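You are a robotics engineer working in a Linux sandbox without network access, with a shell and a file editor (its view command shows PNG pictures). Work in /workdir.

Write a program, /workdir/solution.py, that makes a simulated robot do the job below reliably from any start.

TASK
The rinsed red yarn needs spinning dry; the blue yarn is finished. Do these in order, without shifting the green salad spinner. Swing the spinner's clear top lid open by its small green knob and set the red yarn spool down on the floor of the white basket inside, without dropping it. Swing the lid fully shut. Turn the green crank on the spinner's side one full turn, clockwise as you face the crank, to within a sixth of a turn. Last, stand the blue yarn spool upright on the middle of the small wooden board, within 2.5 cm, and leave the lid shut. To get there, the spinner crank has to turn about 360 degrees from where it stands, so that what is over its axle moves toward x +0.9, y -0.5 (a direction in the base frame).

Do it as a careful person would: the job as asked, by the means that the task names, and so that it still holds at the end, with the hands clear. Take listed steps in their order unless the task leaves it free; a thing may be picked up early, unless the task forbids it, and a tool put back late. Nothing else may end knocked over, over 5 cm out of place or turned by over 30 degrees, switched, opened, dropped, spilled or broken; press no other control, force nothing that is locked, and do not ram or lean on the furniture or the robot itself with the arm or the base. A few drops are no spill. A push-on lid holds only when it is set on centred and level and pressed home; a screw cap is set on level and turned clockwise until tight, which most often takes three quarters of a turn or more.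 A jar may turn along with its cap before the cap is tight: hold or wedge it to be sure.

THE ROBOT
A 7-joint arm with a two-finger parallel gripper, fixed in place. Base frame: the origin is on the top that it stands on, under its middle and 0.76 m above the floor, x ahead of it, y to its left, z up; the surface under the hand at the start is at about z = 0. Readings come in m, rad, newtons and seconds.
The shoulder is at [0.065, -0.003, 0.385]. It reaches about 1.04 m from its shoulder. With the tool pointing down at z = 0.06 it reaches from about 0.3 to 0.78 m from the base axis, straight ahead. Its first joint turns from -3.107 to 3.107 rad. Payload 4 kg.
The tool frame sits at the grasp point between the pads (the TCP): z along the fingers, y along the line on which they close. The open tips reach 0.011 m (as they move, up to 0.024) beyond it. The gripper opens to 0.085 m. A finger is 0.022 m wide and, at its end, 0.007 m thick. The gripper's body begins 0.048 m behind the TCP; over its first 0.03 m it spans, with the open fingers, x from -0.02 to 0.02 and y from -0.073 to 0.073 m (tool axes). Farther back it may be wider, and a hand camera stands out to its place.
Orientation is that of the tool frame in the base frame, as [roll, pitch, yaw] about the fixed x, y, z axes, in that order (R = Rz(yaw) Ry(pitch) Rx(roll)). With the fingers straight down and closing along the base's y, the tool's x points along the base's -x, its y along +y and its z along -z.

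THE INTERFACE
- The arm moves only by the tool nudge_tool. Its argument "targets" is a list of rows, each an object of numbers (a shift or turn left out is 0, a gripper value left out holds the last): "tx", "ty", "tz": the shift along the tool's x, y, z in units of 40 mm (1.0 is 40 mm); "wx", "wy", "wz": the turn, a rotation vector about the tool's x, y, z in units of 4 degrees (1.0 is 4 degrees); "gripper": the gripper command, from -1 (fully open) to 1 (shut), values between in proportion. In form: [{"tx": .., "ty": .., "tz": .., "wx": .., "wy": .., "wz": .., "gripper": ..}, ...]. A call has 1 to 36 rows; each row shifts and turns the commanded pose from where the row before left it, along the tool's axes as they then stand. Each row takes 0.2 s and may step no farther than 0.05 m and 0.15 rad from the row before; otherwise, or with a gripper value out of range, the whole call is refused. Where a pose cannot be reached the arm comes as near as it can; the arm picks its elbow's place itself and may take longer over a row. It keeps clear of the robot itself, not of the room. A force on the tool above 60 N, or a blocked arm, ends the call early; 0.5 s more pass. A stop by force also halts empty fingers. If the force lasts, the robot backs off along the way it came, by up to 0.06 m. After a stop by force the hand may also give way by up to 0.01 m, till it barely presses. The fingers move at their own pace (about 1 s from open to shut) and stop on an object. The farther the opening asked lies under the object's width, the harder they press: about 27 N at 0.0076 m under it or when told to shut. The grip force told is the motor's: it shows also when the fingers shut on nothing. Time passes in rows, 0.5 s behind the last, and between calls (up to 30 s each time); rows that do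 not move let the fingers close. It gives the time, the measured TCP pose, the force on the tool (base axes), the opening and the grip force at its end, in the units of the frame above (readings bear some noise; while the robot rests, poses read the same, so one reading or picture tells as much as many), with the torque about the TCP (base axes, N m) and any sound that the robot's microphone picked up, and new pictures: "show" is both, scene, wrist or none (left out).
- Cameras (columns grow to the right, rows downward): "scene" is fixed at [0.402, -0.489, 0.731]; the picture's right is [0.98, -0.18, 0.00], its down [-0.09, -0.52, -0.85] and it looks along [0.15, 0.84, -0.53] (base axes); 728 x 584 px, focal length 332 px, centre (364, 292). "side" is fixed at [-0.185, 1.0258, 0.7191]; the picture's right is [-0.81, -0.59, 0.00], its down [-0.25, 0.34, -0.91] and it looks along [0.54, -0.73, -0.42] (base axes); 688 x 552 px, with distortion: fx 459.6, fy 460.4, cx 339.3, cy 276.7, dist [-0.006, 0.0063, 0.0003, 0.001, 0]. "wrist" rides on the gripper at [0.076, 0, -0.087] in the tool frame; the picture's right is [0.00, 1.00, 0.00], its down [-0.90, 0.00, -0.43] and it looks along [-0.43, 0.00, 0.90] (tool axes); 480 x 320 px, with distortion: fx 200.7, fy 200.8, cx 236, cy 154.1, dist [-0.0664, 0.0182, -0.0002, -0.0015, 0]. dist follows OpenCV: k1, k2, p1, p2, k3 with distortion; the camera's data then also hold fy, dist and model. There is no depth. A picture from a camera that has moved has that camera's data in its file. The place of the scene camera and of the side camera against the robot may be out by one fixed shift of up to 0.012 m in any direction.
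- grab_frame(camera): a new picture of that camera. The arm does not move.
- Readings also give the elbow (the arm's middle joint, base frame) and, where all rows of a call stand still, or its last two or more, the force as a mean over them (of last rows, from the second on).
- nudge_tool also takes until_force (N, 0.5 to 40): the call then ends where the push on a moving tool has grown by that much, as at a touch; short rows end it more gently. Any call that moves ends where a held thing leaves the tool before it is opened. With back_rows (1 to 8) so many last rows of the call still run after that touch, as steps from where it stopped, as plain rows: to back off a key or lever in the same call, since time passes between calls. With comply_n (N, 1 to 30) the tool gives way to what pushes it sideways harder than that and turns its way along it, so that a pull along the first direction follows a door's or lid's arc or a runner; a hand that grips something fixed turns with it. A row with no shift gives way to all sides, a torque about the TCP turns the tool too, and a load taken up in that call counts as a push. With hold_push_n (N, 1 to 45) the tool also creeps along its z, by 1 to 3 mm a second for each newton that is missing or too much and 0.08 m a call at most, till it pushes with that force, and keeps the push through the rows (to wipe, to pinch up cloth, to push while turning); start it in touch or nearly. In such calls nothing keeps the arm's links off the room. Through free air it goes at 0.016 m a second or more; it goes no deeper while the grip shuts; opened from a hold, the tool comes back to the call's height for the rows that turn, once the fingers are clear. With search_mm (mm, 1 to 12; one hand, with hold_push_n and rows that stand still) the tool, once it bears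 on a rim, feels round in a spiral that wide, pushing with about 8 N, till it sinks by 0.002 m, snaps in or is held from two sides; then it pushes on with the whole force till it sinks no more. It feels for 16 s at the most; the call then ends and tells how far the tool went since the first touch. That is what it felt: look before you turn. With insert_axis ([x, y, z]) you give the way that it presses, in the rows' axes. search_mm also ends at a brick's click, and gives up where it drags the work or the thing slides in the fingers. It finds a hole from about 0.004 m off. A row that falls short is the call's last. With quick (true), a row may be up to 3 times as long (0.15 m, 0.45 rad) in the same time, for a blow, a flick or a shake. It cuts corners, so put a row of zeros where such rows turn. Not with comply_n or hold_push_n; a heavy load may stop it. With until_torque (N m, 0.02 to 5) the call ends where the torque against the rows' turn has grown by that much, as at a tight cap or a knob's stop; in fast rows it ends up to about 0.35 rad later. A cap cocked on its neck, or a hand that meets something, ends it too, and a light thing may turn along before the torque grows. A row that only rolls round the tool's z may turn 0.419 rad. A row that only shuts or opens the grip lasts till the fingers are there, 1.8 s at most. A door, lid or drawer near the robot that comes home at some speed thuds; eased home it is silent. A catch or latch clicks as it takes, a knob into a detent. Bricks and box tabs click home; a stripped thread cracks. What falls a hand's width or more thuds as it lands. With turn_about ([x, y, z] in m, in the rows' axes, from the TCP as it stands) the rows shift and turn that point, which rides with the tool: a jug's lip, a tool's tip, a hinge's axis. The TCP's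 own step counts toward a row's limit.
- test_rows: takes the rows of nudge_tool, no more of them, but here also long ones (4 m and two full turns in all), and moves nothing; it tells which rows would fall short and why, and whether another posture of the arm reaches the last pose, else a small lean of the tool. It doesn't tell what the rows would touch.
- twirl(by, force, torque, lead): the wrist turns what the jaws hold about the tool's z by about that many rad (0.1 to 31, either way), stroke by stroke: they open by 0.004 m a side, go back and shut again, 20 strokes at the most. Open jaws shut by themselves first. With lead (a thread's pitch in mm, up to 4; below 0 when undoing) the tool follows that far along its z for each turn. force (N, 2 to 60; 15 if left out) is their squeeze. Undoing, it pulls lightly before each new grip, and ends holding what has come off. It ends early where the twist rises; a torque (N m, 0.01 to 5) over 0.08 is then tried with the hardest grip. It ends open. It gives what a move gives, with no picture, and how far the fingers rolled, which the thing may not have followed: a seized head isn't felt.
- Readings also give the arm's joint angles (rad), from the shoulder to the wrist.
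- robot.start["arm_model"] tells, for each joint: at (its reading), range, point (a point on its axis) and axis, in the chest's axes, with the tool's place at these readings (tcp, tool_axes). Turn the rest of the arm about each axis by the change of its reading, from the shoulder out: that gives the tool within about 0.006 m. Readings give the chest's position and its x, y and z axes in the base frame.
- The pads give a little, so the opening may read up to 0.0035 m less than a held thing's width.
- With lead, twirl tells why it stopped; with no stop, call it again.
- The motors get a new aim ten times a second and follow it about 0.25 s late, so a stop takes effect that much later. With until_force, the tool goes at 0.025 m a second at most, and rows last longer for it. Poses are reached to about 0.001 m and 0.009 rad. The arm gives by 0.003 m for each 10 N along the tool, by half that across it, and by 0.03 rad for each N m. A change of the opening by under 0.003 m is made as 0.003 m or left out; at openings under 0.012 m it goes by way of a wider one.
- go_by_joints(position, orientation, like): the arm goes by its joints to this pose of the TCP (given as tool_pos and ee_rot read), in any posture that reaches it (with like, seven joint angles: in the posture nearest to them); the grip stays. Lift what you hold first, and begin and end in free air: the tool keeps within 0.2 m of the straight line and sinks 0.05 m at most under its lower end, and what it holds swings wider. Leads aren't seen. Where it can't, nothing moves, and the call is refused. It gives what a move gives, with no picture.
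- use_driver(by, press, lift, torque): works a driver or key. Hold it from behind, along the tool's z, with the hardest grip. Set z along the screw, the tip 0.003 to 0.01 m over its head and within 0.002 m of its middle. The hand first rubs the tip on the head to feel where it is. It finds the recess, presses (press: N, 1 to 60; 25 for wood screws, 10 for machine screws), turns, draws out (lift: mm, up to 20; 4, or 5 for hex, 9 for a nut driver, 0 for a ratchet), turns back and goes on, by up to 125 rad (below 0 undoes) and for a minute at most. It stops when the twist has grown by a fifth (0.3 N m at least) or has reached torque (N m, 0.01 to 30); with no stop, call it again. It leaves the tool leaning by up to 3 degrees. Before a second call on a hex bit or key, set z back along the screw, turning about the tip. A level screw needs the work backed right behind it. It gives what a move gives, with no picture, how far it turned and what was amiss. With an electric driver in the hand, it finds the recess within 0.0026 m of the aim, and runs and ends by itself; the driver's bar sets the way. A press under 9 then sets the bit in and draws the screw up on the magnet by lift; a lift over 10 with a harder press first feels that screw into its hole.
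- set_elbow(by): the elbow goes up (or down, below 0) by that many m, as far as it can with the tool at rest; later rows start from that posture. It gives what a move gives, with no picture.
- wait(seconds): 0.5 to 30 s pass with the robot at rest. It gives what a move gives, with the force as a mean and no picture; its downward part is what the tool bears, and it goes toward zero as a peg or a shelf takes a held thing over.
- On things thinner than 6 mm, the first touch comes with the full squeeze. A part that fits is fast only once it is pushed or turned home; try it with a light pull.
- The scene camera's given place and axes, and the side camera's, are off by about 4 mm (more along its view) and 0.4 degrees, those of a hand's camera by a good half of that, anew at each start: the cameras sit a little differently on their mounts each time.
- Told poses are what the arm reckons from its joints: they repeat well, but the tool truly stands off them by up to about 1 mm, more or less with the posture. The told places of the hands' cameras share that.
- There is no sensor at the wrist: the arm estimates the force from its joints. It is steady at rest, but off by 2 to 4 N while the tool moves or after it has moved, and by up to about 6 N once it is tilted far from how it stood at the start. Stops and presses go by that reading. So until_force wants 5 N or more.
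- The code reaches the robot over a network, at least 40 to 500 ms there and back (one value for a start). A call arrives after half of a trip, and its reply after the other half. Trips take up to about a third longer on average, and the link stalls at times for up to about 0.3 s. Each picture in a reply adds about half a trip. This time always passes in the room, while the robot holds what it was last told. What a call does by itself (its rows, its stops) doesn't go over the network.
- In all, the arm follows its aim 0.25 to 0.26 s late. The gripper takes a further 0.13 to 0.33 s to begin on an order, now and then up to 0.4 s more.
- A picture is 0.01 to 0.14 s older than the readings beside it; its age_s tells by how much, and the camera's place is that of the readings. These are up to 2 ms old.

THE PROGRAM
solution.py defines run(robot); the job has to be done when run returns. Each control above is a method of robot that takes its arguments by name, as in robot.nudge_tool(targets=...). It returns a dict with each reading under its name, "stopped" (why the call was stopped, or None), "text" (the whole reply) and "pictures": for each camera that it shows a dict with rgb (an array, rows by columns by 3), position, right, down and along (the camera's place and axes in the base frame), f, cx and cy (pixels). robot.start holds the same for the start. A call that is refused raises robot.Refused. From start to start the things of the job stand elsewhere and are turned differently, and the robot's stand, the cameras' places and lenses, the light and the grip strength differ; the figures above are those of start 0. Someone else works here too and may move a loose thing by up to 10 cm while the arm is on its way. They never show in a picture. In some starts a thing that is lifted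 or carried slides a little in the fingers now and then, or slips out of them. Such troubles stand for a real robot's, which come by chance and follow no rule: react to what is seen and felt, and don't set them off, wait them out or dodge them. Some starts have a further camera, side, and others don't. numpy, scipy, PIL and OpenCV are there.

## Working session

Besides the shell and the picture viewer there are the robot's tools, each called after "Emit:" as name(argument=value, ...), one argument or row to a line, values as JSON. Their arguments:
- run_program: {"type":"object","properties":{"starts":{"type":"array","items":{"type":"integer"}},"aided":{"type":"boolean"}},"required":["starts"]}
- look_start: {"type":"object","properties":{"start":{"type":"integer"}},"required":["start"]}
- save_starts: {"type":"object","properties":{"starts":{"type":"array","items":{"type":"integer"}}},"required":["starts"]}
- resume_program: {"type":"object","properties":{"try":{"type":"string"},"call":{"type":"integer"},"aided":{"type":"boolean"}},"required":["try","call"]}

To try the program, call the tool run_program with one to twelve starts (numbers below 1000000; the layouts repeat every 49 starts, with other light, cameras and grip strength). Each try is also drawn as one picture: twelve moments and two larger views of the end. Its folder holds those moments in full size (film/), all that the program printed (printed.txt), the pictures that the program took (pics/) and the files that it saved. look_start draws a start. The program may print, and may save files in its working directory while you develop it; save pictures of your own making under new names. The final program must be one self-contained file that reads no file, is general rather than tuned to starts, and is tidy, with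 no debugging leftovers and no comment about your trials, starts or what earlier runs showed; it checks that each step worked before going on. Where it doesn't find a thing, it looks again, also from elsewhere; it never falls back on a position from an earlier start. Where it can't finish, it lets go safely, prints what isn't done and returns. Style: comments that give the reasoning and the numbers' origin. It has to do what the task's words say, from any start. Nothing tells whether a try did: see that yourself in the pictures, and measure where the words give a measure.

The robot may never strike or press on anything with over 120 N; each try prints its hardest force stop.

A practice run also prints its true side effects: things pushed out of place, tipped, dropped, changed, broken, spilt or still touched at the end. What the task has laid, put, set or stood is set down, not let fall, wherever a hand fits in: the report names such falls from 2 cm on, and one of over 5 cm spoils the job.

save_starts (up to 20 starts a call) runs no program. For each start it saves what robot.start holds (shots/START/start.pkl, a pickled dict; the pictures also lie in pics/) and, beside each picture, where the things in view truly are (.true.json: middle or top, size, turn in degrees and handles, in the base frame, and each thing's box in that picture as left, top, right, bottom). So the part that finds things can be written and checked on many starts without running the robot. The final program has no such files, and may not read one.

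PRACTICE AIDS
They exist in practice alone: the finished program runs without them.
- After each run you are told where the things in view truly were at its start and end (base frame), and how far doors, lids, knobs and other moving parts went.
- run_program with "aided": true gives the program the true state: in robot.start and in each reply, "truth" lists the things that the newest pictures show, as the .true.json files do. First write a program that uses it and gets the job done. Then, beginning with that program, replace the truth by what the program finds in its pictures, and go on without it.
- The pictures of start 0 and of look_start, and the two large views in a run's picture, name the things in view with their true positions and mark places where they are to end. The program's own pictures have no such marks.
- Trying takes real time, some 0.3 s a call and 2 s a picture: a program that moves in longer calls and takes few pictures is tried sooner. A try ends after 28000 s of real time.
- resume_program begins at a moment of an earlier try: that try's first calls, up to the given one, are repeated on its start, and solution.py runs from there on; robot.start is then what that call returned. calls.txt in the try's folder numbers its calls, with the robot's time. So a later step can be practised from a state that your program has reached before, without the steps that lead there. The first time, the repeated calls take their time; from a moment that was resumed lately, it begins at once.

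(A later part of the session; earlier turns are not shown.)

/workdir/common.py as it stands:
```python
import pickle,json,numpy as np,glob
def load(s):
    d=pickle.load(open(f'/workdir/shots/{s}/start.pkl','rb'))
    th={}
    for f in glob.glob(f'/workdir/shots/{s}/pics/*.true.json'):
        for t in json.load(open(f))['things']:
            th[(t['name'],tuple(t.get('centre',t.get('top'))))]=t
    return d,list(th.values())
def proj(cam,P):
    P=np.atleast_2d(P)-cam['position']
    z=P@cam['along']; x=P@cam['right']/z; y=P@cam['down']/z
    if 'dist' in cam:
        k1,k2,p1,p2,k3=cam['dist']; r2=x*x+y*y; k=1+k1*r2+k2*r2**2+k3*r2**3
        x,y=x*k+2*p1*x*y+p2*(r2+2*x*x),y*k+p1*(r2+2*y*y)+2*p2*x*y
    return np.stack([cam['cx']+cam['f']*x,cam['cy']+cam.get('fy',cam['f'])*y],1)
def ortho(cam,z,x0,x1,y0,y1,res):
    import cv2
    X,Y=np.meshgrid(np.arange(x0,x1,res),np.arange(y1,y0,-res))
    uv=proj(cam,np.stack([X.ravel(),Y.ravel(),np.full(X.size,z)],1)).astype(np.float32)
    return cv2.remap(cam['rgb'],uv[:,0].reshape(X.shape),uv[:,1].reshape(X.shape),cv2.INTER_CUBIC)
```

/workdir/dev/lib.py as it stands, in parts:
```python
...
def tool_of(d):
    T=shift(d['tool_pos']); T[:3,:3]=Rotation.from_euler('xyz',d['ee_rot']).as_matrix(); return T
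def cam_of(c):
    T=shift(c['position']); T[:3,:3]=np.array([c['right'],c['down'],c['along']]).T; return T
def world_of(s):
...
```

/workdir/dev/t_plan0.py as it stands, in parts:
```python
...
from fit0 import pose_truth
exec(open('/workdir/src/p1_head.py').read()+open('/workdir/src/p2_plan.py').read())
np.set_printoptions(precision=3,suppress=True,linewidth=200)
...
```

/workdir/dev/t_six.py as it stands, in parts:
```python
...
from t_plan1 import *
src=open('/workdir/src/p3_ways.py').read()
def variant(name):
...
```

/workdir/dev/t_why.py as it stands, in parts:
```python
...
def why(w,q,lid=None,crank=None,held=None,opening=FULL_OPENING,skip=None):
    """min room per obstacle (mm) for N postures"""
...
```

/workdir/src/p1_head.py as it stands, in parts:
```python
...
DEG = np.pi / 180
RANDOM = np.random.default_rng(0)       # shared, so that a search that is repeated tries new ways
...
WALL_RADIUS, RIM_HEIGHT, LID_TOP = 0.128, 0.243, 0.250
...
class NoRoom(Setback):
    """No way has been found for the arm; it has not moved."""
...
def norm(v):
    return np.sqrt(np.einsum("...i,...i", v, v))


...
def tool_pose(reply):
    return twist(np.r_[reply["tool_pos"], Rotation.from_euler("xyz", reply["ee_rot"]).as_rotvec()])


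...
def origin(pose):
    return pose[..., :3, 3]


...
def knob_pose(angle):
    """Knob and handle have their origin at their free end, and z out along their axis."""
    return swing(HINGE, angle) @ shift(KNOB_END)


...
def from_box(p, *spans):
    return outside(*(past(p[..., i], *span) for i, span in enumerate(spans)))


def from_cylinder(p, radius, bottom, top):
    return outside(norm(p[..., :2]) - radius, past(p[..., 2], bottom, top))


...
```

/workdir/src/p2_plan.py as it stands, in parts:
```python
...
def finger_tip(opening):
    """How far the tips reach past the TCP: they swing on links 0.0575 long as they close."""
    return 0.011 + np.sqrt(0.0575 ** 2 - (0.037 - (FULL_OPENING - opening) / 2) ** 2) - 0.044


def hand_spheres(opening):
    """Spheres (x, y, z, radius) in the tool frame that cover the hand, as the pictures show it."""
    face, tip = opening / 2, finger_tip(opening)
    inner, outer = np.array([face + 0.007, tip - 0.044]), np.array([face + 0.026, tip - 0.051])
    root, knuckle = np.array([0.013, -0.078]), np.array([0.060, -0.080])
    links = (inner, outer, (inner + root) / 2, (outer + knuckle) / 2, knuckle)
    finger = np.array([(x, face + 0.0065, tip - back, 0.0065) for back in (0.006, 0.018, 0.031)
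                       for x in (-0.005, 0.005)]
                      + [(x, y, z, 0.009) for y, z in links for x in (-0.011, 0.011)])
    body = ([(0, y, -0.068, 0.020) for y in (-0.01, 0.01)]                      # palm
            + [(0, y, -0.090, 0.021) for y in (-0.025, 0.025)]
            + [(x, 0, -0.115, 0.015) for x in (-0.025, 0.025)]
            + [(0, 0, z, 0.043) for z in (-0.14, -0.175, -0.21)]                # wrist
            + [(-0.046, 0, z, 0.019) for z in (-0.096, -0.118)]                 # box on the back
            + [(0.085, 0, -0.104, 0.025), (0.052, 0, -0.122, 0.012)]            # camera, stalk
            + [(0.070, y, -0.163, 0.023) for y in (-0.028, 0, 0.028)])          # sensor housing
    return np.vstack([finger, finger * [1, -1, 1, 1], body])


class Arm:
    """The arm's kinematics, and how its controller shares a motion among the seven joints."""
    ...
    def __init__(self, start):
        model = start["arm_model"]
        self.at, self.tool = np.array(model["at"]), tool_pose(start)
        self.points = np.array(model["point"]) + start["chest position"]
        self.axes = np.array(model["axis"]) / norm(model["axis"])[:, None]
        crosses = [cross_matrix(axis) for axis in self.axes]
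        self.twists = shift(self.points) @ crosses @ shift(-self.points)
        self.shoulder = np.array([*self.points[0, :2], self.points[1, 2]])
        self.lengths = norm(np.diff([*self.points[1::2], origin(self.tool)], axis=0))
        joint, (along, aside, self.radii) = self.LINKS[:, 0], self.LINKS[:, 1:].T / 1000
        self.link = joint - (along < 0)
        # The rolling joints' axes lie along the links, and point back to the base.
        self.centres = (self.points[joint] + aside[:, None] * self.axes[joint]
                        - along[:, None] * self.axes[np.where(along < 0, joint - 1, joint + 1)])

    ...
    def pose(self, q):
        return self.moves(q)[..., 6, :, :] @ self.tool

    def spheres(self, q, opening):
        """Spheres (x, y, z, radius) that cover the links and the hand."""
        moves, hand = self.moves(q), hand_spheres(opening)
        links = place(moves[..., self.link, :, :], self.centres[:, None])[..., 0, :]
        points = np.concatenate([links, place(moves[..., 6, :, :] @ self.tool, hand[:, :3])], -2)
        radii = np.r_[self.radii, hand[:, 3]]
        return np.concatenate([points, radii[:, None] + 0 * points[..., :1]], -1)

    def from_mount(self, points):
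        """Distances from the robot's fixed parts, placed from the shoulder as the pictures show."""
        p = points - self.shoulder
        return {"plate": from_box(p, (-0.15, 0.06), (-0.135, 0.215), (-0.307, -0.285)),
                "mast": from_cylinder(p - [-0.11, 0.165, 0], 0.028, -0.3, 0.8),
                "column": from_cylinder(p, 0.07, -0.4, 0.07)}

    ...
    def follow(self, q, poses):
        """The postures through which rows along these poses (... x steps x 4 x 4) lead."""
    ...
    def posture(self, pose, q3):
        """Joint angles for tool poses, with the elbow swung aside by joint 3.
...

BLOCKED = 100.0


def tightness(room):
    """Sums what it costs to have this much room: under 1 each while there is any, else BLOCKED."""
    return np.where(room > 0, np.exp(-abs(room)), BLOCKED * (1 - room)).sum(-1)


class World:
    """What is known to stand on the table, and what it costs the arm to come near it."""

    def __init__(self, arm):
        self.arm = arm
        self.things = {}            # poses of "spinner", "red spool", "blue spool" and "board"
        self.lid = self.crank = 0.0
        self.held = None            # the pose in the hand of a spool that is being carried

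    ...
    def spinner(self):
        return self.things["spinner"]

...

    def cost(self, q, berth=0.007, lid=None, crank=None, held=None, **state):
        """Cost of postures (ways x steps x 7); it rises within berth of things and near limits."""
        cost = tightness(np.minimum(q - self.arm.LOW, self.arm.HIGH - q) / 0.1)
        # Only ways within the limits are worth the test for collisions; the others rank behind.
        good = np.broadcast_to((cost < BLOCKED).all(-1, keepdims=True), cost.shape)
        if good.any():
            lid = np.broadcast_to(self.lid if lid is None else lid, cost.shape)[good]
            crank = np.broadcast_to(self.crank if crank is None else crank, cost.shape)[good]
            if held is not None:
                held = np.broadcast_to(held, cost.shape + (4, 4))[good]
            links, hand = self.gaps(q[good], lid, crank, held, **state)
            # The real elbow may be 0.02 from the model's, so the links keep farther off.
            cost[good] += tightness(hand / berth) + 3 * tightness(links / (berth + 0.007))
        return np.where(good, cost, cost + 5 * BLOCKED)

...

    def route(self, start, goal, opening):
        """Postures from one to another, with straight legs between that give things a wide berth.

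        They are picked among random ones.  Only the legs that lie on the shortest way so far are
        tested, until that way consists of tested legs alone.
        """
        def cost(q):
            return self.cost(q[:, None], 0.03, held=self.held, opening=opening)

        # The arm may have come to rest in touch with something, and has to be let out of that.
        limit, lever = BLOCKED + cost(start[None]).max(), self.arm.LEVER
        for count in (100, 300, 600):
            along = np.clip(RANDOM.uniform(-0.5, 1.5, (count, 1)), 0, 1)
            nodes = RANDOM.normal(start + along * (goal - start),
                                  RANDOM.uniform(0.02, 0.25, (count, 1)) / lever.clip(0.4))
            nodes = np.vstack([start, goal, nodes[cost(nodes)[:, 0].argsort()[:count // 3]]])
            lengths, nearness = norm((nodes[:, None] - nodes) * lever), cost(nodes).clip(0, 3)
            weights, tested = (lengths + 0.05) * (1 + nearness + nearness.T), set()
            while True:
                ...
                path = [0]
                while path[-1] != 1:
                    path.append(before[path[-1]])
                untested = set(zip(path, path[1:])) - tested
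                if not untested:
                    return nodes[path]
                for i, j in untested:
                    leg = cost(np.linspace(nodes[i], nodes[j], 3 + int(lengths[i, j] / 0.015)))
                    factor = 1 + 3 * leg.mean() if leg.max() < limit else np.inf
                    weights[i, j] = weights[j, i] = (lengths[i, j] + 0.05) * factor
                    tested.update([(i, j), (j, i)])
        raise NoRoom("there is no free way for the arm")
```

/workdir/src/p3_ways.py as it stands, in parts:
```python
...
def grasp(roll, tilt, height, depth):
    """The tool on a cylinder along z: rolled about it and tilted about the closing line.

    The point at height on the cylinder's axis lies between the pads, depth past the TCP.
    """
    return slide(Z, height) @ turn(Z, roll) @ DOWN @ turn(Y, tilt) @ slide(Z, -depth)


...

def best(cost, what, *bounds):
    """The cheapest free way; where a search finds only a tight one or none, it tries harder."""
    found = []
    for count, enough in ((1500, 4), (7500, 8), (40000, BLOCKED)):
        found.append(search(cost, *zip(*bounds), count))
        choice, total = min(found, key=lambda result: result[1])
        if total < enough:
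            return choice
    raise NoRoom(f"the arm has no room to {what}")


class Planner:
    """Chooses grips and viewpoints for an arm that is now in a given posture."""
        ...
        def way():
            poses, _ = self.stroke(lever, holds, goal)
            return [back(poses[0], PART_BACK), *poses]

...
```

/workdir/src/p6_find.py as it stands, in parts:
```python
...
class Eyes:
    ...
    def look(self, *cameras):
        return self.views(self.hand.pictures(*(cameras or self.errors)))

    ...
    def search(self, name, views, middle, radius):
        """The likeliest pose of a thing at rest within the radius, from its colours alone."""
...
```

View /tmp/prof.png

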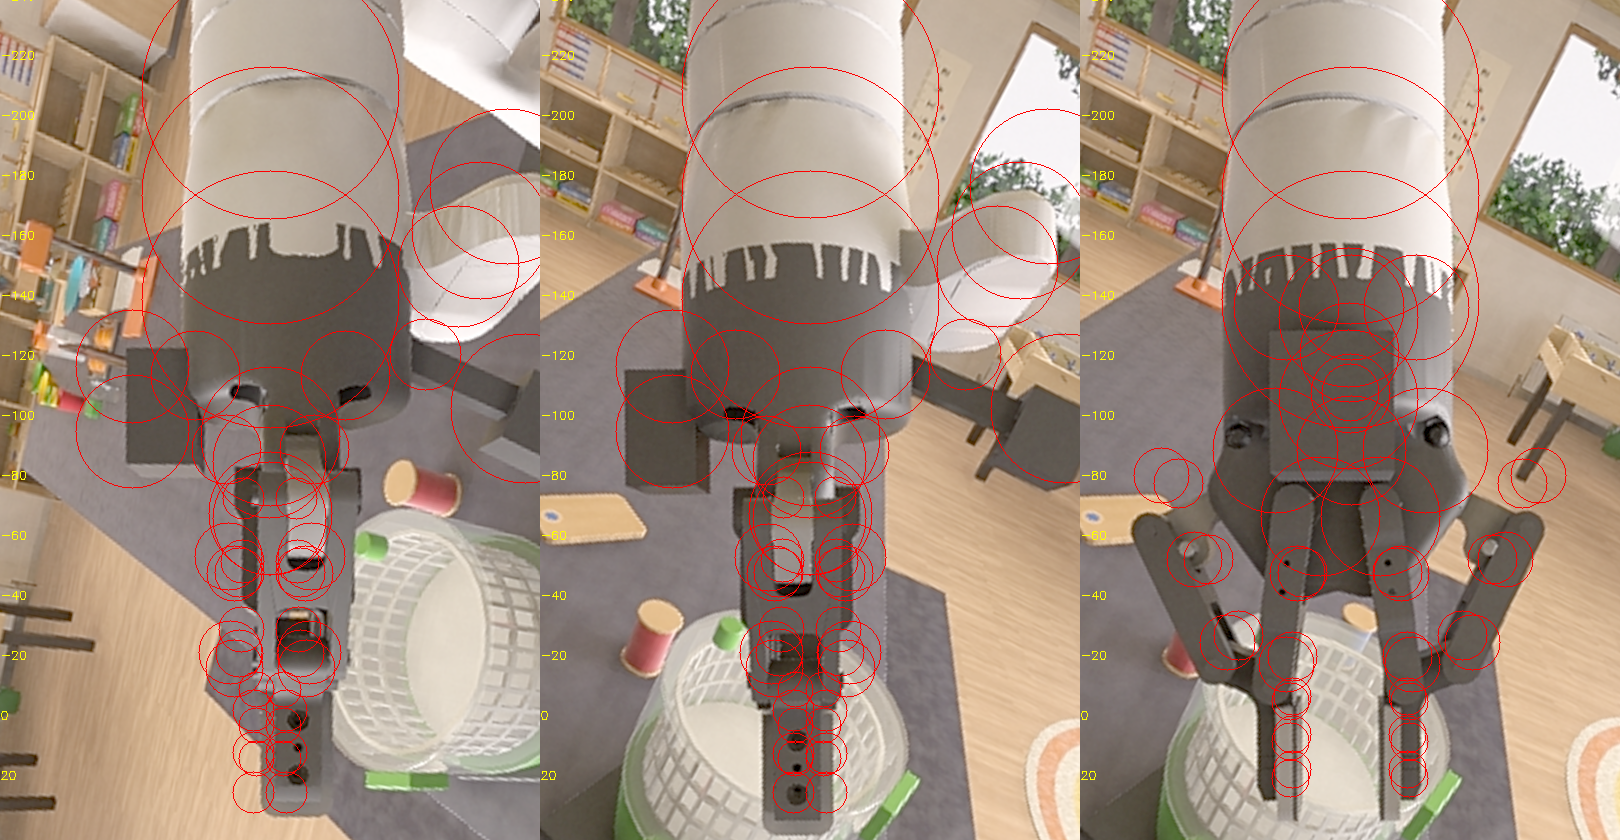

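```bash
cd /workdir/dev && cat > t_far.py <<'E'
from t_why import *
import lib
def hs(opening):
    face, tip = opening / 2, finger_tip(opening)
    inner, outer = np.array([face + 0.007, tip - 0.044]), np.array([face + 0.026, tip - 0.051])
    root, knuckle = np.array([0.013, -0.078]), np.array([0.060, -0.080])
    links = ((inner,.009), (outer,.005), ((inner + root) / 2,.011), ((outer + knuckle) / 2,.006), (knuckle,.006))
    finger = np.array([(x, face + 0.0065, tip - back, 0.0065) for back in (0.006, 0.018, 0.031) for x in (-0.005, 0.005)]
                      + [(x, y, z, 0.009) for (y, z),h in links for x in (-h, h)])
    return np.vstack([finger, finger * [1, -1, 1, 1], _hs(opening)[32:]])
_hs=lib.hand_spheres; lib.hand_spheres=hs
for s in (38,44):
    d,w=world_of(s)
    for a in (82,84,86):
      for h in (-.003,0,.003,.005):
        row=[]
        for dep in (.013,.017):
            def room(q3,roll,tilt):
                P=w.spinner@knob_pose(a*DEG)@grasp(roll,tilt,h+0*roll,dep+0*roll)
                q=w.arm.follow(w.arm.posture(P,q3)[:,0],P)[:,0]
                o=why(w,q,lid=a*DEG,opening=.026,skip='knob'); return o
            c,v=search(lambda *x:-np.min(list(room(*x).values()),0),[-1.5,-np.pi,-2],[1.5,np.pi,2],6000)
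            o=room(*c[:,None,None]); row.append('%5.1f mm %s %s'%(-v*1000,np.round(c/DEG),sorted(o,key=lambda k:o[k][0])[:2]))
        print(s,a,h,*row,flush=True)
E
python t_far.py
```

```text
38 82 -0.003   2.1 mm [  59. -132.   92.] ['lid/hand', 'q4']   2.1 mm [  53. -138.   91.] ['lid/hand', 'q4']
38 82 0   4.4 mm [  74. -127.   93.] ['lid/hand', 'q4']   4.5 mm [  33. -135.   92.] ['lid/hand', 'q4']
38 82 0.003   7.0 mm [  86. -126.   94.] ['lid/hand', 'q4']   6.9 mm [  77. -131.   93.] ['lid/hand', 'q4']
38 82 0.005   8.5 mm [  59. -123.   94.] ['lid/hand', 'q4']   8.7 mm [  85. -131.   94.] ['lid/hand', 'q4']
38 84 -0.003   0.3 mm [  66. -129.   95.] ['lid/hand', 'q4']   0.5 mm [  86. -136.   94.] ['lid/hand', 'q4']
38 84 0   2.6 mm [ -15. -126.   96.] ['lid/hand', 'q4']   2.8 mm [  86. -133.   95.] ['lid/hand', 'q4']
38 84 0.003   5.1 mm [  68. -122.   97.] ['lid/hand', 'q4']   5.1 mm [  59. -130.   96.] ['lid/hand', 'q4']
38 84 0.005   6.7 mm [  57. -120.   98.] ['q4', 'lid/hand']   6.6 mm [  38. -127.   97.] ['lid/hand', 'q4']
38 86 -0.003  -1.2 mm [ 86.  51. -97.] ['lid/hand', 'q4']  -1.3 mm [  86. -135.   97.] ['lid/hand', 'q4']
38 86 0   1.1 mm [  67. -124.   99.] ['lid/hand', 'q4']   1.1 mm [  84. -132.   98.] ['lid/hand', 'q4']
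38 86 0.003   3.3 mm [  36. -120.  100.] ['lid/hand', 'q4']   3.4 mm [  77. -129.   99.] ['lid/hand', 'q4']
38 86 0.005   5.0 mm [  67. -118.  101.] ['lid/hand', 'q4']   4.9 mm [  85. -126.  100.] ['lid/hand', 'q4']
44 82 -0.003   4.9 mm [ 79.  -6. -86.] ['lid/hand', 'q4']   4.7 mm [-62.  -7. -87.] ['lid/hand', 'q4']
44 82 0   6.7 mm [ 69.  -6. -87.] ['lid/hand', 'q7']   6.5 mm [-66.  -6. -88.] ['lid/hand', 'q4']
44 82 0.003   8.3 mm [ 78.  -4. -89.] ['lid/hand', 'q4']   6.4 mm [ 34.  -1. -90.] ['lid/hand', 'q4']
44 82 0.005   8.2 mm [ 51.  -3. -90.] ['q4', 'lid/hand']  10.5 mm [ 81.  -6. -89.] ['lid/hand', 'q7']
44 84 -0.003   4.0 mm [ 73.  -7. -87.] ['lid/hand', 'q4']   5.2 mm [ 80. -10. -86.] ['lid/hand', 'q4']
44 84 0   5.9 mm [ 62.  -6. -88.] ['lid/hand', 'q4']   6.9 mm [ 76.  -8. -88.] ['lid/hand', 'q4']
44 84 0.003   7.0 mm [ 86.  -5. -89.] ['lid/hand', 'q4']   8.5 mm [ 70.  -7. -89.] ['lid/hand', 'q4']
44 84 0.005   7.7 mm [ 83.  -5. -90.] ['lid/hand', 'q4']   6.3 mm [-20.  -3. -91.] ['q7', 'lid/hand']
44 86 -0.003   3.1 mm [ 45.  -8. -88.] ['lid/hand', 'q4']   4.1 mm [ 35. -10. -87.] ['lid/hand', 'q7']
44 86 0   0.8 mm [ 49. 178.  91.] ['lid/hand', 'q4']   6.0 mm [ 72.  -8. -88.] ['lid/hand', 'q4']
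44 86 0.003   5.7 mm [ 70.  -5. -90.] ['lid/hand', 'q4']   7.1 mm [ 73.  -7. -89.] ['q4', 'lid/hand']
44 86 0.005   6.4 mm [ 51.  -5. -91.] ['q4', 'lid/hand']   7.7 mm [ 64.  -7. -90.] ['lid/hand', 'q4']
```

```bash
cd /workdir && python - <<'E'
import re
def sub(f,a,b):
    s=open(f).read(); assert s.count(a)==1,(f,a,s.count(a)); open(f,'w').write(s.replace(a,b))
f='src/p2_plan.py'
sub(f,'''    links = (inner, outer, (inner + root) / 2, (outer + knuckle) / 2, knuckle)
''','''    # The inner link is 0.039 wide and tapers towards the pad; the outer ones are 0.027 wide.
    links = ((0.009, *inner), (0.011, *(inner + root) / 2),
             (0.005, *outer), (0.006, *(outer + knuckle) / 2), (0.006, *knuckle))
''')
sub(f,'''[(x, y, z, 0.009) for y, z in links for x in (-0.011, 0.011)])''','''[(side * x, y, z, 0.009) for x, y, z in links for side in (-1, 1)])''')
sub(f,'''                "mast": from_cylinder(p - [-0.11, 0.165, 0], 0.028, -0.3, 0.8),
''','''                "mast": from_cylinder(p - [-0.11, 0.165, 0], 0.025, -0.3, 0.5),
                "head": from_box(p, (-0.11, -0.02), (0.105, 0.225), (0.44, 0.535)),
''')
sub(f,'''    """Sums what it costs to have this much room: under 1 each while there is any, else BLOCKED."""
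    return np.where(room > 0, np.exp(-abs(room)), BLOCKED * (1 - room)).sum(-1)''',
'''    """Sums what it costs to have this much room: ever more as it runs out, and then BLOCKED."""
    return np.where(room > 0, -np.log(1.002 - np.exp(-abs(room))), BLOCKED * (1 - room)).sum(-1)''')
E
grep -n "tightness" src/*.py; cat > dev/t_46.py <<'E'
from t_why import *
d,w=world_of(46); q=np.array(d['joint angles']); o=why(w,q[None]); print(sorted((round(v[0]*1000),k) for k,v in o.items())[:8])
sp=w.arm.spheres(q,.085); f=w.arm.from_mount(sp[:,:3])
for k in ('mast','head'): g=f[k]-sp[:,3]; i=g.argsort()[:3]; print(k,i,g[i],sp[i,:3]-w.arm.shoulder)
E
cd dev; python t_46.py
```

```text
src/p2_plan.py:138:def tightness(room):
src/p2_plan.py:226:        cost = tightness(np.minimum(q - self.arm.LOW, self.arm.HIGH - q) / 0.1)
src/p2_plan.py:236:            cost[good] += tightness(hand / berth) + 3 * tightness(links / (berth + 0.007))
[(-209, 'q6'), (-13, 'mast/link'), (-12, 'q1'), (-4, 'head/link'), (5, 'q5'), (88, 'q4'), (103, 'mast/hand'), (107, 'head/hand')]
mast [12 13 11] [-0.013 -0.003  0.006] [[-0.163  0.167  0.424]
 [-0.152  0.213  0.448]
 [-0.171  0.122  0.402]]
head [ 9 13 14] [-0.004 -0.     0.01 ] [[-0.097  0.068  0.404]
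 [-0.152  0.213  0.448]
 [-0.149  0.259  0.469]]
```

```bash
cd /workdir && cat > dev/ed.py <<'E'
def sub(f,a,b):
    f='/workdir/src/'+f; s=open(f).read(); assert s.count(a)==1,(f,a,s.count(a)); open(f,'w').write(s.replace(a,b))
E
cd dev && python - <<'E'
from ed import sub
f='p2_plan.py'
sub(f,'''    return np.where(room > 0, -np.log(1.002 - np.exp(-abs(room))), BLOCKED * (1 - room)).sum(-1)''',
'''    return np.where(room > 0, -np.log1p(-0.998 / np.exp(abs(room))), BLOCKED * (1 - room)).sum(-1)''')
sub(f,'''    def cost(self, q, berth=0.007, lid=None, crank=None, held=None, **state):
        """Cost of postures (ways x steps x 7); it rises within berth of things and near limits."""
        cost = tightness(np.minimum(q - self.arm.LOW, self.arm.HIGH - q) / 0.1)
''','''    def cost(self, q, berth=0.007, limits=(Arm.LOW, Arm.HIGH), lid=None, crank=None, held=None,
             **state):
        """Cost of postures (ways x steps x 7); it rises within berth of things and near limits."""
        cost = tightness(np.minimum(q - limits[0], limits[1] - q) / 0.1)
''')
sub(f,'''            return self.cost(q[:, None], 0.03, held=self.held, opening=opening)

        # The arm may have come to rest in touch with something, and has to be let out of that.
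        limit, lever = BLOCKED + cost(start[None]).max(), self.arm.LEVER
        for count in (100, 300, 600):
            along = np.clip(RANDOM.uniform(-0.5, 1.5, (count, 1)), 0, 1)
            nodes = RANDOM.normal(start + along * (goal - start),
                                  RANDOM.uniform(0.02, 0.25, (count, 1)) / lever.clip(0.4))
            nodes = np.vstack([start, goal, nodes[cost(nodes)[:, 0].argsort()[:count // 3]]])
            lengths, nearness = norm((nodes[:, None] - nodes) * lever), cost(nodes).clip(0, 3)
''','''            return self.cost(q[:, None], 0.03, limits, held=self.held, opening=opening)[:, 0]

        # The arm may begin beyond the usual limits, as with its wrist bent the other way.
        limits = np.minimum(Arm.LOW, start - 0.05), np.maximum(Arm.HIGH, start + 0.05)
        for count in (100, 300, 600):
            along = np.clip(RANDOM.uniform(-0.5, 1.5, (count, 1)), 0, 1)
            nodes = RANDOM.normal(start + along * (goal - start),
                                  RANDOM.uniform(0.02, 0.25, (count, 1)) / Arm.LEVER.clip(0.4))
            # Some stand nearly upright at shoulder and elbow, which gets the arm round the mast.
            nodes[::5, [1, 3]] = RANDOM.uniform((-0.3, 0.2), (0.3, 0.7), (count // 5, 2))
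            nodes = np.vstack([start, goal, nodes[cost(nodes).argsort()[:count // 3]]])
            lengths = norm((nodes[:, None] - nodes) * Arm.LEVER)
            nearness = cost(nodes).clip(0, 3)[:, None]
''')
sub(f,'''                    factor = 1 + 3 * leg.mean() if leg.max() < limit else np.inf
''','''                    # An arm that has come to rest in touch with something is let out of that.
                    free = leg < np.maximum(BLOCKED, np.minimum.accumulate(leg) + 10)
                    factor = 1 + 3 * leg.mean() if free.all() else np.inf
''')
E
cat > t_46.py <<'E'
from t_why import *
d,w=world_of(46); q0=np.array(d['joint angles']); T=tool_of(d); mount=np.linalg.inv(T)@cam_of(d['pictures']['wrist'])
for i in range(10):
    P,q=Planner(w,q0).look(mount,origin(w.spinner)+LID_TOP*Z,.3,50*DEG,[]); t=time.time()
    try:
        r=w.route(q0,q,.085); way=np.vstack([np.linspace(a,b,30) for a,b in zip(r,r[1:])]); o=why(w,way); m=np.min([v for k,v in o.items() if k[0]!='q'],0)
        print(len(r),'%.1fs'%(time.time()-t),'z max %.2f'%origin(w.arm.pose(way))[:,2].max(),(1000*m[::5]).round()); 
        if i<3: print(r)
    except NoRoom: print('none')
E
python t_46.py
```

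```text
none
none
none
none
none
none
none
none
none
none
```

```bash
cd /workdir/dev && cat > t_46b.py <<'E'
from t_why import *
d,w=world_of(46); q0=np.array(d['joint angles'])
lim=np.minimum(Arm.LOW,q0-.05),np.maximum(Arm.HIGH,q0+.05)
for j in range(4):
  for sg in (1,-1):
    way=q0+np.linspace(0,.6,13)[:,None]*np.eye(7)[j]*sg; o=why(w,way)
    print(j+1,sg,'mast',(o['mast/link']*1000).round(),'head',(o['head/link']*1000).round())
way=np.linspace(q0,[2.72,0,1.2,.3,2.8,-1.9,-1.67],20); o=why(w,way); print((o['mast/link']*1000).round(),(o['head/link']*1000).round(),w.cost(way[:,None],.03,lim)[:,0].round())
for q3 in (1.2,.6,0):
  way=np.linspace([2.72,0,q3,.3,2.8,-1.9,-1.67],[1.2,0,q3,.3,2.8,-1.9,-1.67],20); o=why(w,way); print((o['mast/link']*1000).round(),(o['head/link']*1000).round(),w.cost(way[:,None],.03,lim)[:,0].round())
E
python t_46b.py
```

```text
1 1 mast [-13.  -5.   3.   9.  15.  23.  31.  40.  49.  59.  68.  78.  79.] head [-4.  0.  4.  8. 13. 18. 22. 28. 33. 38. 44. 49. 55.]
1 -1 mast [-13. -21. -27. -30. -33. -43. -51. -57. -55. -49. -55. -59. -59.] head [ -4. -11. -22. -30. -28. -25. -26. -26. -26. -26. -26. -26. -26.]
2 1 mast [-13.   6.   4.   3.   7.  10.  14.  17.  18.  20.  22.  25.  25.] head [ -4.  -4.   3.  17.  34.  52.  72.  91. 111. 131. 151. 171. 191.]
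2 -1 mast [-13. -32. -46. -41. -23.  -2.  21.  44.  67.  91. 100. 100. 100.] head [ -4. -21. -42. -64. -85. -66. -49. -39. -16.   8.  32.  56.  79.]
3 1 mast [-13. -18. -22. -27. -31. -35. -40. -44. -49. -53. -58. -62. -64.] head [ -4.  -7. -13. -19. -26. -32. -38. -44. -51. -56. -62. -68. -71.]
3 -1 mast [-13.  -9.  -5.  -0.   4.   8.   9.   8.   7.   5.   4.   3.   1.] head [ -4.  -4.  -5.  -6.  -7.  -7.  -8.  -9.  -9. -10. -10. -10. -11.]
4 1 mast [-13. -15. -16. -18. -19. -21. -22. -24. -25. -27. -29. -30. -32.] head [-4. -4. -4. -5. -4. -4. -4. -4. -4. -4. -4. -4. -4.]
4 -1 mast [-13. -12. -10.  -9.  -7.  -6.  -7.  -7.  -6.  -5.  -4.  -1.   2.] head [-4. -4. -4. -4. -4. -4. -4. -4. -4. -4. -4. -4. -4.]
[-13. -19. -25. -29. -38. -47. -42. -34. -27. -20. -12.  -1.   8.  18.  28.  39.  50.  61.  72.  83.] [ -4.  -6. -12. -18. -26. -34. -41. -45. -52. -55. -48. -42. -36. -31. -26. -20. -11.  -2.   7.  18.] [ 741.  806.  898.  985. 1121. 1260. 1271. 1244. 1244. 1208. 1088.  954.  602.  556.  515.  464.  396.  322.    9.    7.]
[83. 83. 82. 81. 81. 81. 80. 80. 80. 80. 80. 81. 82. 83. 85. 87. 89. 91. 93. 95.] [18. 18. 16. 15. 15. 15. 16. 16. 15. 15. 15. 15. 16. 16. 16. 17. 18. 19. 20. 22.] [7. 6. 6. 6. 6. 6. 5. 5. 6. 6. 6. 5. 5. 5. 5. 5. 5. 5. 5. 4.]
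[96. 94. 92. 91. 90. 90. 90. 90. 90. 89. 88. 88. 88. 88. 87. 86. 86. 86. 86. 87.] [29. 27. 25. 24. 23. 22. 22. 23. 24. 22. 22. 22. 22. 22. 23. 22. 22. 21. 22. 22.] [  5.   5.   5.   5.   7. 116. 105.   6.   6.   6.   5.   5.   5.   5.   4.   5.   5.   5.   5.   4.]
[100. 103. 106. 107. 105. 104. 103. 103. 101. 100.  99.  98.  97.  96.  96.  96.  96.  95.  94.  93.] [25. 28. 30. 33. 36. 39. 36. 34. 32. 31. 29. 29. 28. 28. 28. 29. 30. 29. 28. 28.] [  5.   4.   4.   4.   3.   3.   4.   4.   4.   4.   5.   6. 116. 116. 109.   7.   6.   5.   5.   4.]
```

```bash
cd /workdir/dev && python - <<'E'
from ed import sub
f='p2_plan.py'
sub(f,'''        limits = np.minimum(Arm.LOW, start - 0.05), np.maximum(Arm.HIGH, start + 0.05)
        for count in (100, 300, 600):
            along = np.clip(RANDOM.uniform(-0.5, 1.5, (count, 1)), 0, 1)
            nodes = RANDOM.normal(start + along * (goal - start),
                                  RANDOM.uniform(0.02, 0.25, (count, 1)) / Arm.LEVER.clip(0.4))
            # Some stand nearly upright at shoulder and elbow, which gets the arm round the mast.
            nodes[::5, [1, 3]] = RANDOM.uniform((-0.3, 0.2), (0.3, 0.7), (count // 5, 2))
            nodes = np.vstack([start, goal, nodes[cost(nodes).argsort()[:count // 3]]])
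''','''        limits = np.where([start < Arm.LOW, start > Arm.HIGH], self.arm.stops, [Arm.LOW, Arm.HIGH])
        for count in (32, 100, 200):
            middles = start + RANDOM.uniform(-0.5, 1.5, (count, 1)).clip(0, 1) * (goal - start)
            # Some stand more upright at shoulder, elbow and wrist; that leads over the mast.
            middles[::4, 1::2] *= RANDOM.uniform(0, 1, (count // 4, 3))
            spreads = RANDOM.uniform(0.02, 0.25, (count, 1)) / Arm.LEVER.clip(0.4)
            tries = RANDOM.normal(middles, spreads, (5, count, 7))
            freest = np.argmin([cost(postures) for postures in tries], 0)
            nodes = np.vstack([start, goal, tries[freest, np.arange(count)]])
''')
sub(f,'''        self.at, self.tool = np.array(model["at"]), tool_pose(start)
''','''        self.at, self.tool = np.array(model["at"]), tool_pose(start)
        self.stops = np.transpose(model["range"])
''')
E
python t_46.py
```

```text
7 40.0s z max 1.36 [-13.  -0.  10.  18.  28.  35.  41.  44.  48.  51.  54.  57.  60.  57.  34.  21.  11. -24.   1.  31. 100. 107. 114. 120. 118. 112. 106. 101.  45.   9.  48.  67.  85.  92.  93.  94.]
[[ 2.717  0.344  1.201  1.049  2.798 -1.941 -1.667]
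 [ 2.837  0.768  1.101  1.091  2.524 -1.874 -2.016]
 [ 2.977  0.657  1.306  1.117  3.008 -1.854 -2.322]
 [ 3.034  0.044  1.084  0.436  2.826 -1.636 -1.328]
 [ 2.08  -0.776  1.306  0.481  0.495  0.879 -1.558]
 [ 0.905  0.244  1.003  1.627 -0.318 -0.392 -1.458]
 [ 1.179  0.829  0.476  0.811 -1.006  1.493 -1.157]]
9 36.2s z max 1.35 [-13. -12. -11.  -9. -10. -11. -11. -11. -10.  -9.  -9.  -9. -10. -29. -44. -62. -68. -57. -45.  -4.  37.  79. 103. 104. 106. 106. 106. 106. 106. 106. 106. 109. 101.  91.  79.  65.  54.  17.   7.
  34.  60.  90.  90.  90.  90.  91.  91.  91.]
[[ 2.717  0.344  1.201  1.049  2.798 -1.941 -1.667]
 [ 2.594  0.384  1.073  1.067  2.352 -1.795 -1.57 ]
 [ 2.713  0.356  1.216  1.03   2.871 -2.033 -1.813]
 [ 2.8    0.085  1.503  0.779  2.857 -1.587 -1.479]
 [ 2.577 -0.503  2.161  1.313  2.785 -1.442 -1.26 ]
 [ 2.578 -0.293  2.117  1.226  2.506 -1.66  -1.788]
 [ 1.297 -0.097  1.103  0.581  1.314 -0.659 -0.691]
 [ 0.824  0.542  1.102  0.299  0.037  0.377 -2.619]
 [ 1.017  0.849 -0.07   0.708 -0.548  1.392 -1.806]]
8 0.8s z max 1.41 [-13.   3.  16.  28.  40.  49.  51.  50.  49.  48.  47.  46.  45.  38.  32.  23.  12.   4.  -5. -12. -32. -44. -24.   3.  29.  66. 105. 114. 104.  96.  92.  91.  47.   4.  60.  90.  90.  90.  90.
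  91.  91.  91.]
[[ 2.717  0.344  1.201  1.049  2.798 -1.941 -1.667]
 [ 2.914  0.829  1.122  1.317  2.619 -1.775 -1.083]
 [ 2.85   0.789  1.399  0.685  2.423 -1.626 -2.433]
 [ 2.725  0.382  1.099  0.941  3.269 -2.019 -1.427]
 [ 2.902 -0.042  1.269  0.296  2.773 -0.755 -1.46 ]
 [ 1.008 -0.516  0.477  0.318 -0.604  0.792 -2.243]
 [ 0.814  0.774  0.15   0.504 -0.431  1.051 -1.969]
 [ 1.019  0.85  -0.058  0.708 -0.56   1.398 -1.545]]
8 26.5s z max 1.38 [-13.   5.  25.  41.  49.  58.  59.  60.  58.  53.  49.  33.  19.  12.  13.  11.   2.  10.  18.  20.  56.  98. 120. 114. 109. 105. 101.  97.  94.  60.  38.   6.  27.  88.  89.  89.  89.  89.  89.
  89.  90.  91.]
8 8.0s z max 1.39 [-13.  -2.   4.  14.  27.  36.  42.  27.  11.   8.   8.  10.  15.  37.  53. 104. 110. 116. 121. 120. 119. 117. 116. 114. 113. 116. 118. 121. 118. 114. 111.  74.  -4. -79. -11.  22.  37.  50.  63.
  76.  88.  95.]
none
8 7.8s z max 1.34 [-13.   2.   4.  10.  10.  11.  14.  17.  22.  28.  32.  33.  27.   8.   3.   2.   5.  10.  22.  46.  56.  50.  55.  75.  93.  99.  92.  72.  43.  13.   2.  14.  46.  83.  91.  90.  90.  90.  91.
  91.  92.  92.]
8 5.1s z max 1.40 [-13.  -7.  -1.   0.   2.   4.   6.   9.  14.  21.  27.  29.  32.  19.   7.   8.  10.   5.  17.  24.  38.  79. 116. 120. 113. 111. 105. 100.  78.  47.  28.   5.  21.  67.  89.  89.  89.  89.  89.
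  90.  90.  91.]
6 34.8s z max 1.37 [-13.  13.  30.  39.  40.  41.  42.  46.  52.  59.  32.  10.  28.  29.  54.  83. 110. 120. 116.  84.  15.  36.  81.  89.  91.  90.  89.  89.  89.  90.]
8 23.3s z max 1.37 [-13.   4.  21.  36.  48.  56.  57.  61.  57.  46.  22.  11.  12.  13.  21.  28.  55.  92.  93. 100. 106. 113. 109.  99.  90. 104. 106. 102.  99.  97.  95.  66.  14.  24.  66.  90.  90.  90.  90.
  91.  91.  92.]
```

```bash
cd /workdir/dev && python - <<'E'
from ed import sub
f='/workdir/src/p2_plan.py'
s=open(f).read(); old=open('/workdir/old/v7/p2_plan.py').read()
s=s[:s.index('    def route(')]+old[old.index('    def route('):].replace('def route(','def roadmap(').rstrip('\n')+'''

    def unfolding(self, start, opening):
        """Postures that lead the arm clear of what is near, then upright, then round to the front.

        Upright, the wrist can be bent over to its other side, and the arm passes above the mast.
        """
        def corners(*offsets):
            clear = start + np.pad(np.hstack(offsets), ((0, 0), (0, 3)))
            upright = np.where(np.arange(7) % 2, UPRIGHT, clear)
            return np.stack([start + 0 * clear, clear, upright, UPRIGHT + 0 * clear], 1)

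        def cost(*offsets):
            # The first few steps are left out, as the arm may begin in touch with something.
            q = corners(*offsets)
            way = np.concatenate([np.linspace(q[:, i], q[:, i + 1], 12, axis=1) for i in range(3)], 1)
            return self.cost(way[:, 3:], 0.03, self.arm.stops, held=self.held, opening=opening).max(1)

        return corners(*best(cost, "stand upright", *[(-0.5, 0.5)] * 4)[:, None, None])[0]

    def route(self, start, goal, opening):
        """Postures from one to another; a twisted or hemmed-in arm goes by way of standing up."""
        if np.all((start > Arm.LOW - 0.15) & (start < Arm.HIGH + 0.15)):
            with contextlib.suppress(NoRoom):
                return self.roadmap(start, goal, opening)
        return np.vstack([self.unfolding(start, opening)[:-1], self.roadmap(UPRIGHT, goal, opening)])
'''
open(f,'w').write(s)
f='p2_plan.py'
sub(f,'''self.cost(q[:, None], 0.03, held=self.held''','''self.cost(q[:, None], 0.03, held=self.held''')
sub(f,'''BLOCKED = 100.0
''','''BLOCKED = 100.0
UPRIGHT = np.array([0, 0, 0, 0.3, 0, 0.3, 0])       # just short of straight at elbow and wrist
''')
sub(f,'''                "mast": from_cylinder(p - [-0.11, 0.165, 0], 0.025, -0.3, 0.5),
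                "head": from_box(p, (-0.11, -0.02), (0.105, 0.225), (0.44, 0.535)),
''','''                "mast": np.minimum(from_cylinder(p - [-0.11, 0.165, 0], 0.025, -0.3, 0.5),
                                   from_box(p, (-0.11, -0.02), (0.105, 0.225), (0.44, 0.535))),
''')
# best() moves next to tightness
b='''def best(cost, what, *bounds):
    """The cheapest free way; where a search finds only a tight one or none, it tries harder."""
    found = []
    for count, enough in ((1500, 4), (7500, 8), (40000, BLOCKED)):
        found.append(search(cost, *zip(*bounds), count))
        choice, total = min(found, key=lambda result: result[1])
        if total < enough:
            return choice
    raise NoRoom(f"the arm has no room to {what}")


'''
sub('p3_ways.py',b,'')
sub(f,'class World:',b+'class World:')
E
python t_46.py
```

```text
6 19.2s z max 1.41 [-13.   4.  20.  34.  51.  59.  58.  63.  51.  23.  13.  16.  32.  23.  24.  25.  25.  25.  25.  30.  36.  43.  52.  61.  69.  77.  86.  89.  89.  90.]
[[ 2.717  0.344  1.201  1.049  2.798 -1.941 -1.667]
 [ 3.012  0.844  0.783  0.549  2.798 -1.941 -1.667]
 [ 3.012  0.     0.783  0.3    2.798  0.3   -1.667]
 [ 0.     0.     0.     0.3    0.     0.3    0.   ]
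 [ 0.166  0.234 -0.213  0.391 -0.391  0.494  0.239]
 [ 0.991  0.566  0.082  1.563 -1.15   0.906  0.432]]
6 19.1s z max 1.41 [-13.   1.  17.  29.  43.  58.  62.  57.  42.  14.  14.  18.  32.  23.  24.  25.  25.  25.  25.  35.  48.  63.  81.  89.  89.  89.  89.  89.  91.  92.]
[[ 2.717  0.344  1.201  1.049  2.798 -1.941 -1.667]
 [ 3.009  0.728  0.779  0.549  2.798 -1.941 -1.667]
 [ 3.009  0.     0.779  0.3    2.798  0.3   -1.667]
 [ 0.     0.     0.     0.3    0.     0.3    0.   ]
 [ 0.43   0.426 -0.159  0.598 -0.281  0.513 -0.936]
 [ 1.133  0.658  0.057  1.06  -0.593  1.114 -1.998]]
6 18.2s z max 1.41 [-13.   4.  20.  34.  51.  59.  58.  63.  51.  23.  13.  16.  32.  23.  24.  25.  25.  25.  25.  31.  40.  50.  62.  75.  86.  90.  89.  89.  90.  92.]
[[ 2.717  0.344  1.201  1.049  2.798 -1.941 -1.667]
 [ 3.012  0.844  0.782  0.549  2.798 -1.941 -1.667]
 [ 3.012  0.     0.782  0.3    2.798  0.3   -1.667]
 [ 0.     0.     0.     0.3    0.     0.3    0.   ]
 [ 0.107  0.262 -0.098  0.632 -0.303  0.567 -0.057]
 [ 1.185  0.712  0.139  0.944 -0.605  1.205 -2.408]]
6 18.3s z max 1.41 [-13.   1.  17.  29.  43.  58.  62.  57.  42.  15.  14.  18.  32.  23.  24.  25.  25.  25.  25.  33.  44.  56.  70.  85.  89.  89.  89.  90.  90.  92.]
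6 18.1s z max 1.41 [-13.   4.  20.  34.  51.  59.  58.  63.  51.  23.  13.  16.  32.  23.  24.  25.  25.  25.  25.  33.  45.  58.  74.  90.  90.  89.  89.  89.  89.  90.]
6 18.9s z max 1.41 [-13.   4.  20.  34.  51.  59.  58.  63.  51.  23.  13.  16.  32.  23.  24.  25.  25.  25.  25.  33.  43.  56.  70.  85.  90.  89.  89.  89.  90.  92.]
6 18.4s z max 1.41 [-13.   1.  16.  29.  43.  58.  62.  57.  42.  14.  14.  18.  32.  23.  24.  25.  25.  25.  25.  38.  59.  83.  94.  94.  94.  91.  89.  89.  89.  91.]
6 18.7s z max 1.41 [-13.   4.  20.  34.  51.  59.  58.  63.  51.  23.  13.  16.  32.  23.  24.  25.  25.  25.  25.  38.  58.  82.  92.  91.  91.  89.  89.  89.  90.  92.]
6 18.2s z max 1.41 [-13.   4.  20.  34.  51.  59.  58.  63.  51.  23.  13.  16.  32.  23.  24.  25.  25.  25.  25.  37.  51.  69.  88.  89.  90.  90.  90.  91.  92.  92.]
6 17.7s z max 1.41 [-13.   4.  20.  34.  51.  58.  58.  63.  50.  23.  13.  16.  32.  23.  24.  25.  25.  25.  25.  33.  42.  54.  67.  81.  89.  89.  89.  89.  91.  93.]
```

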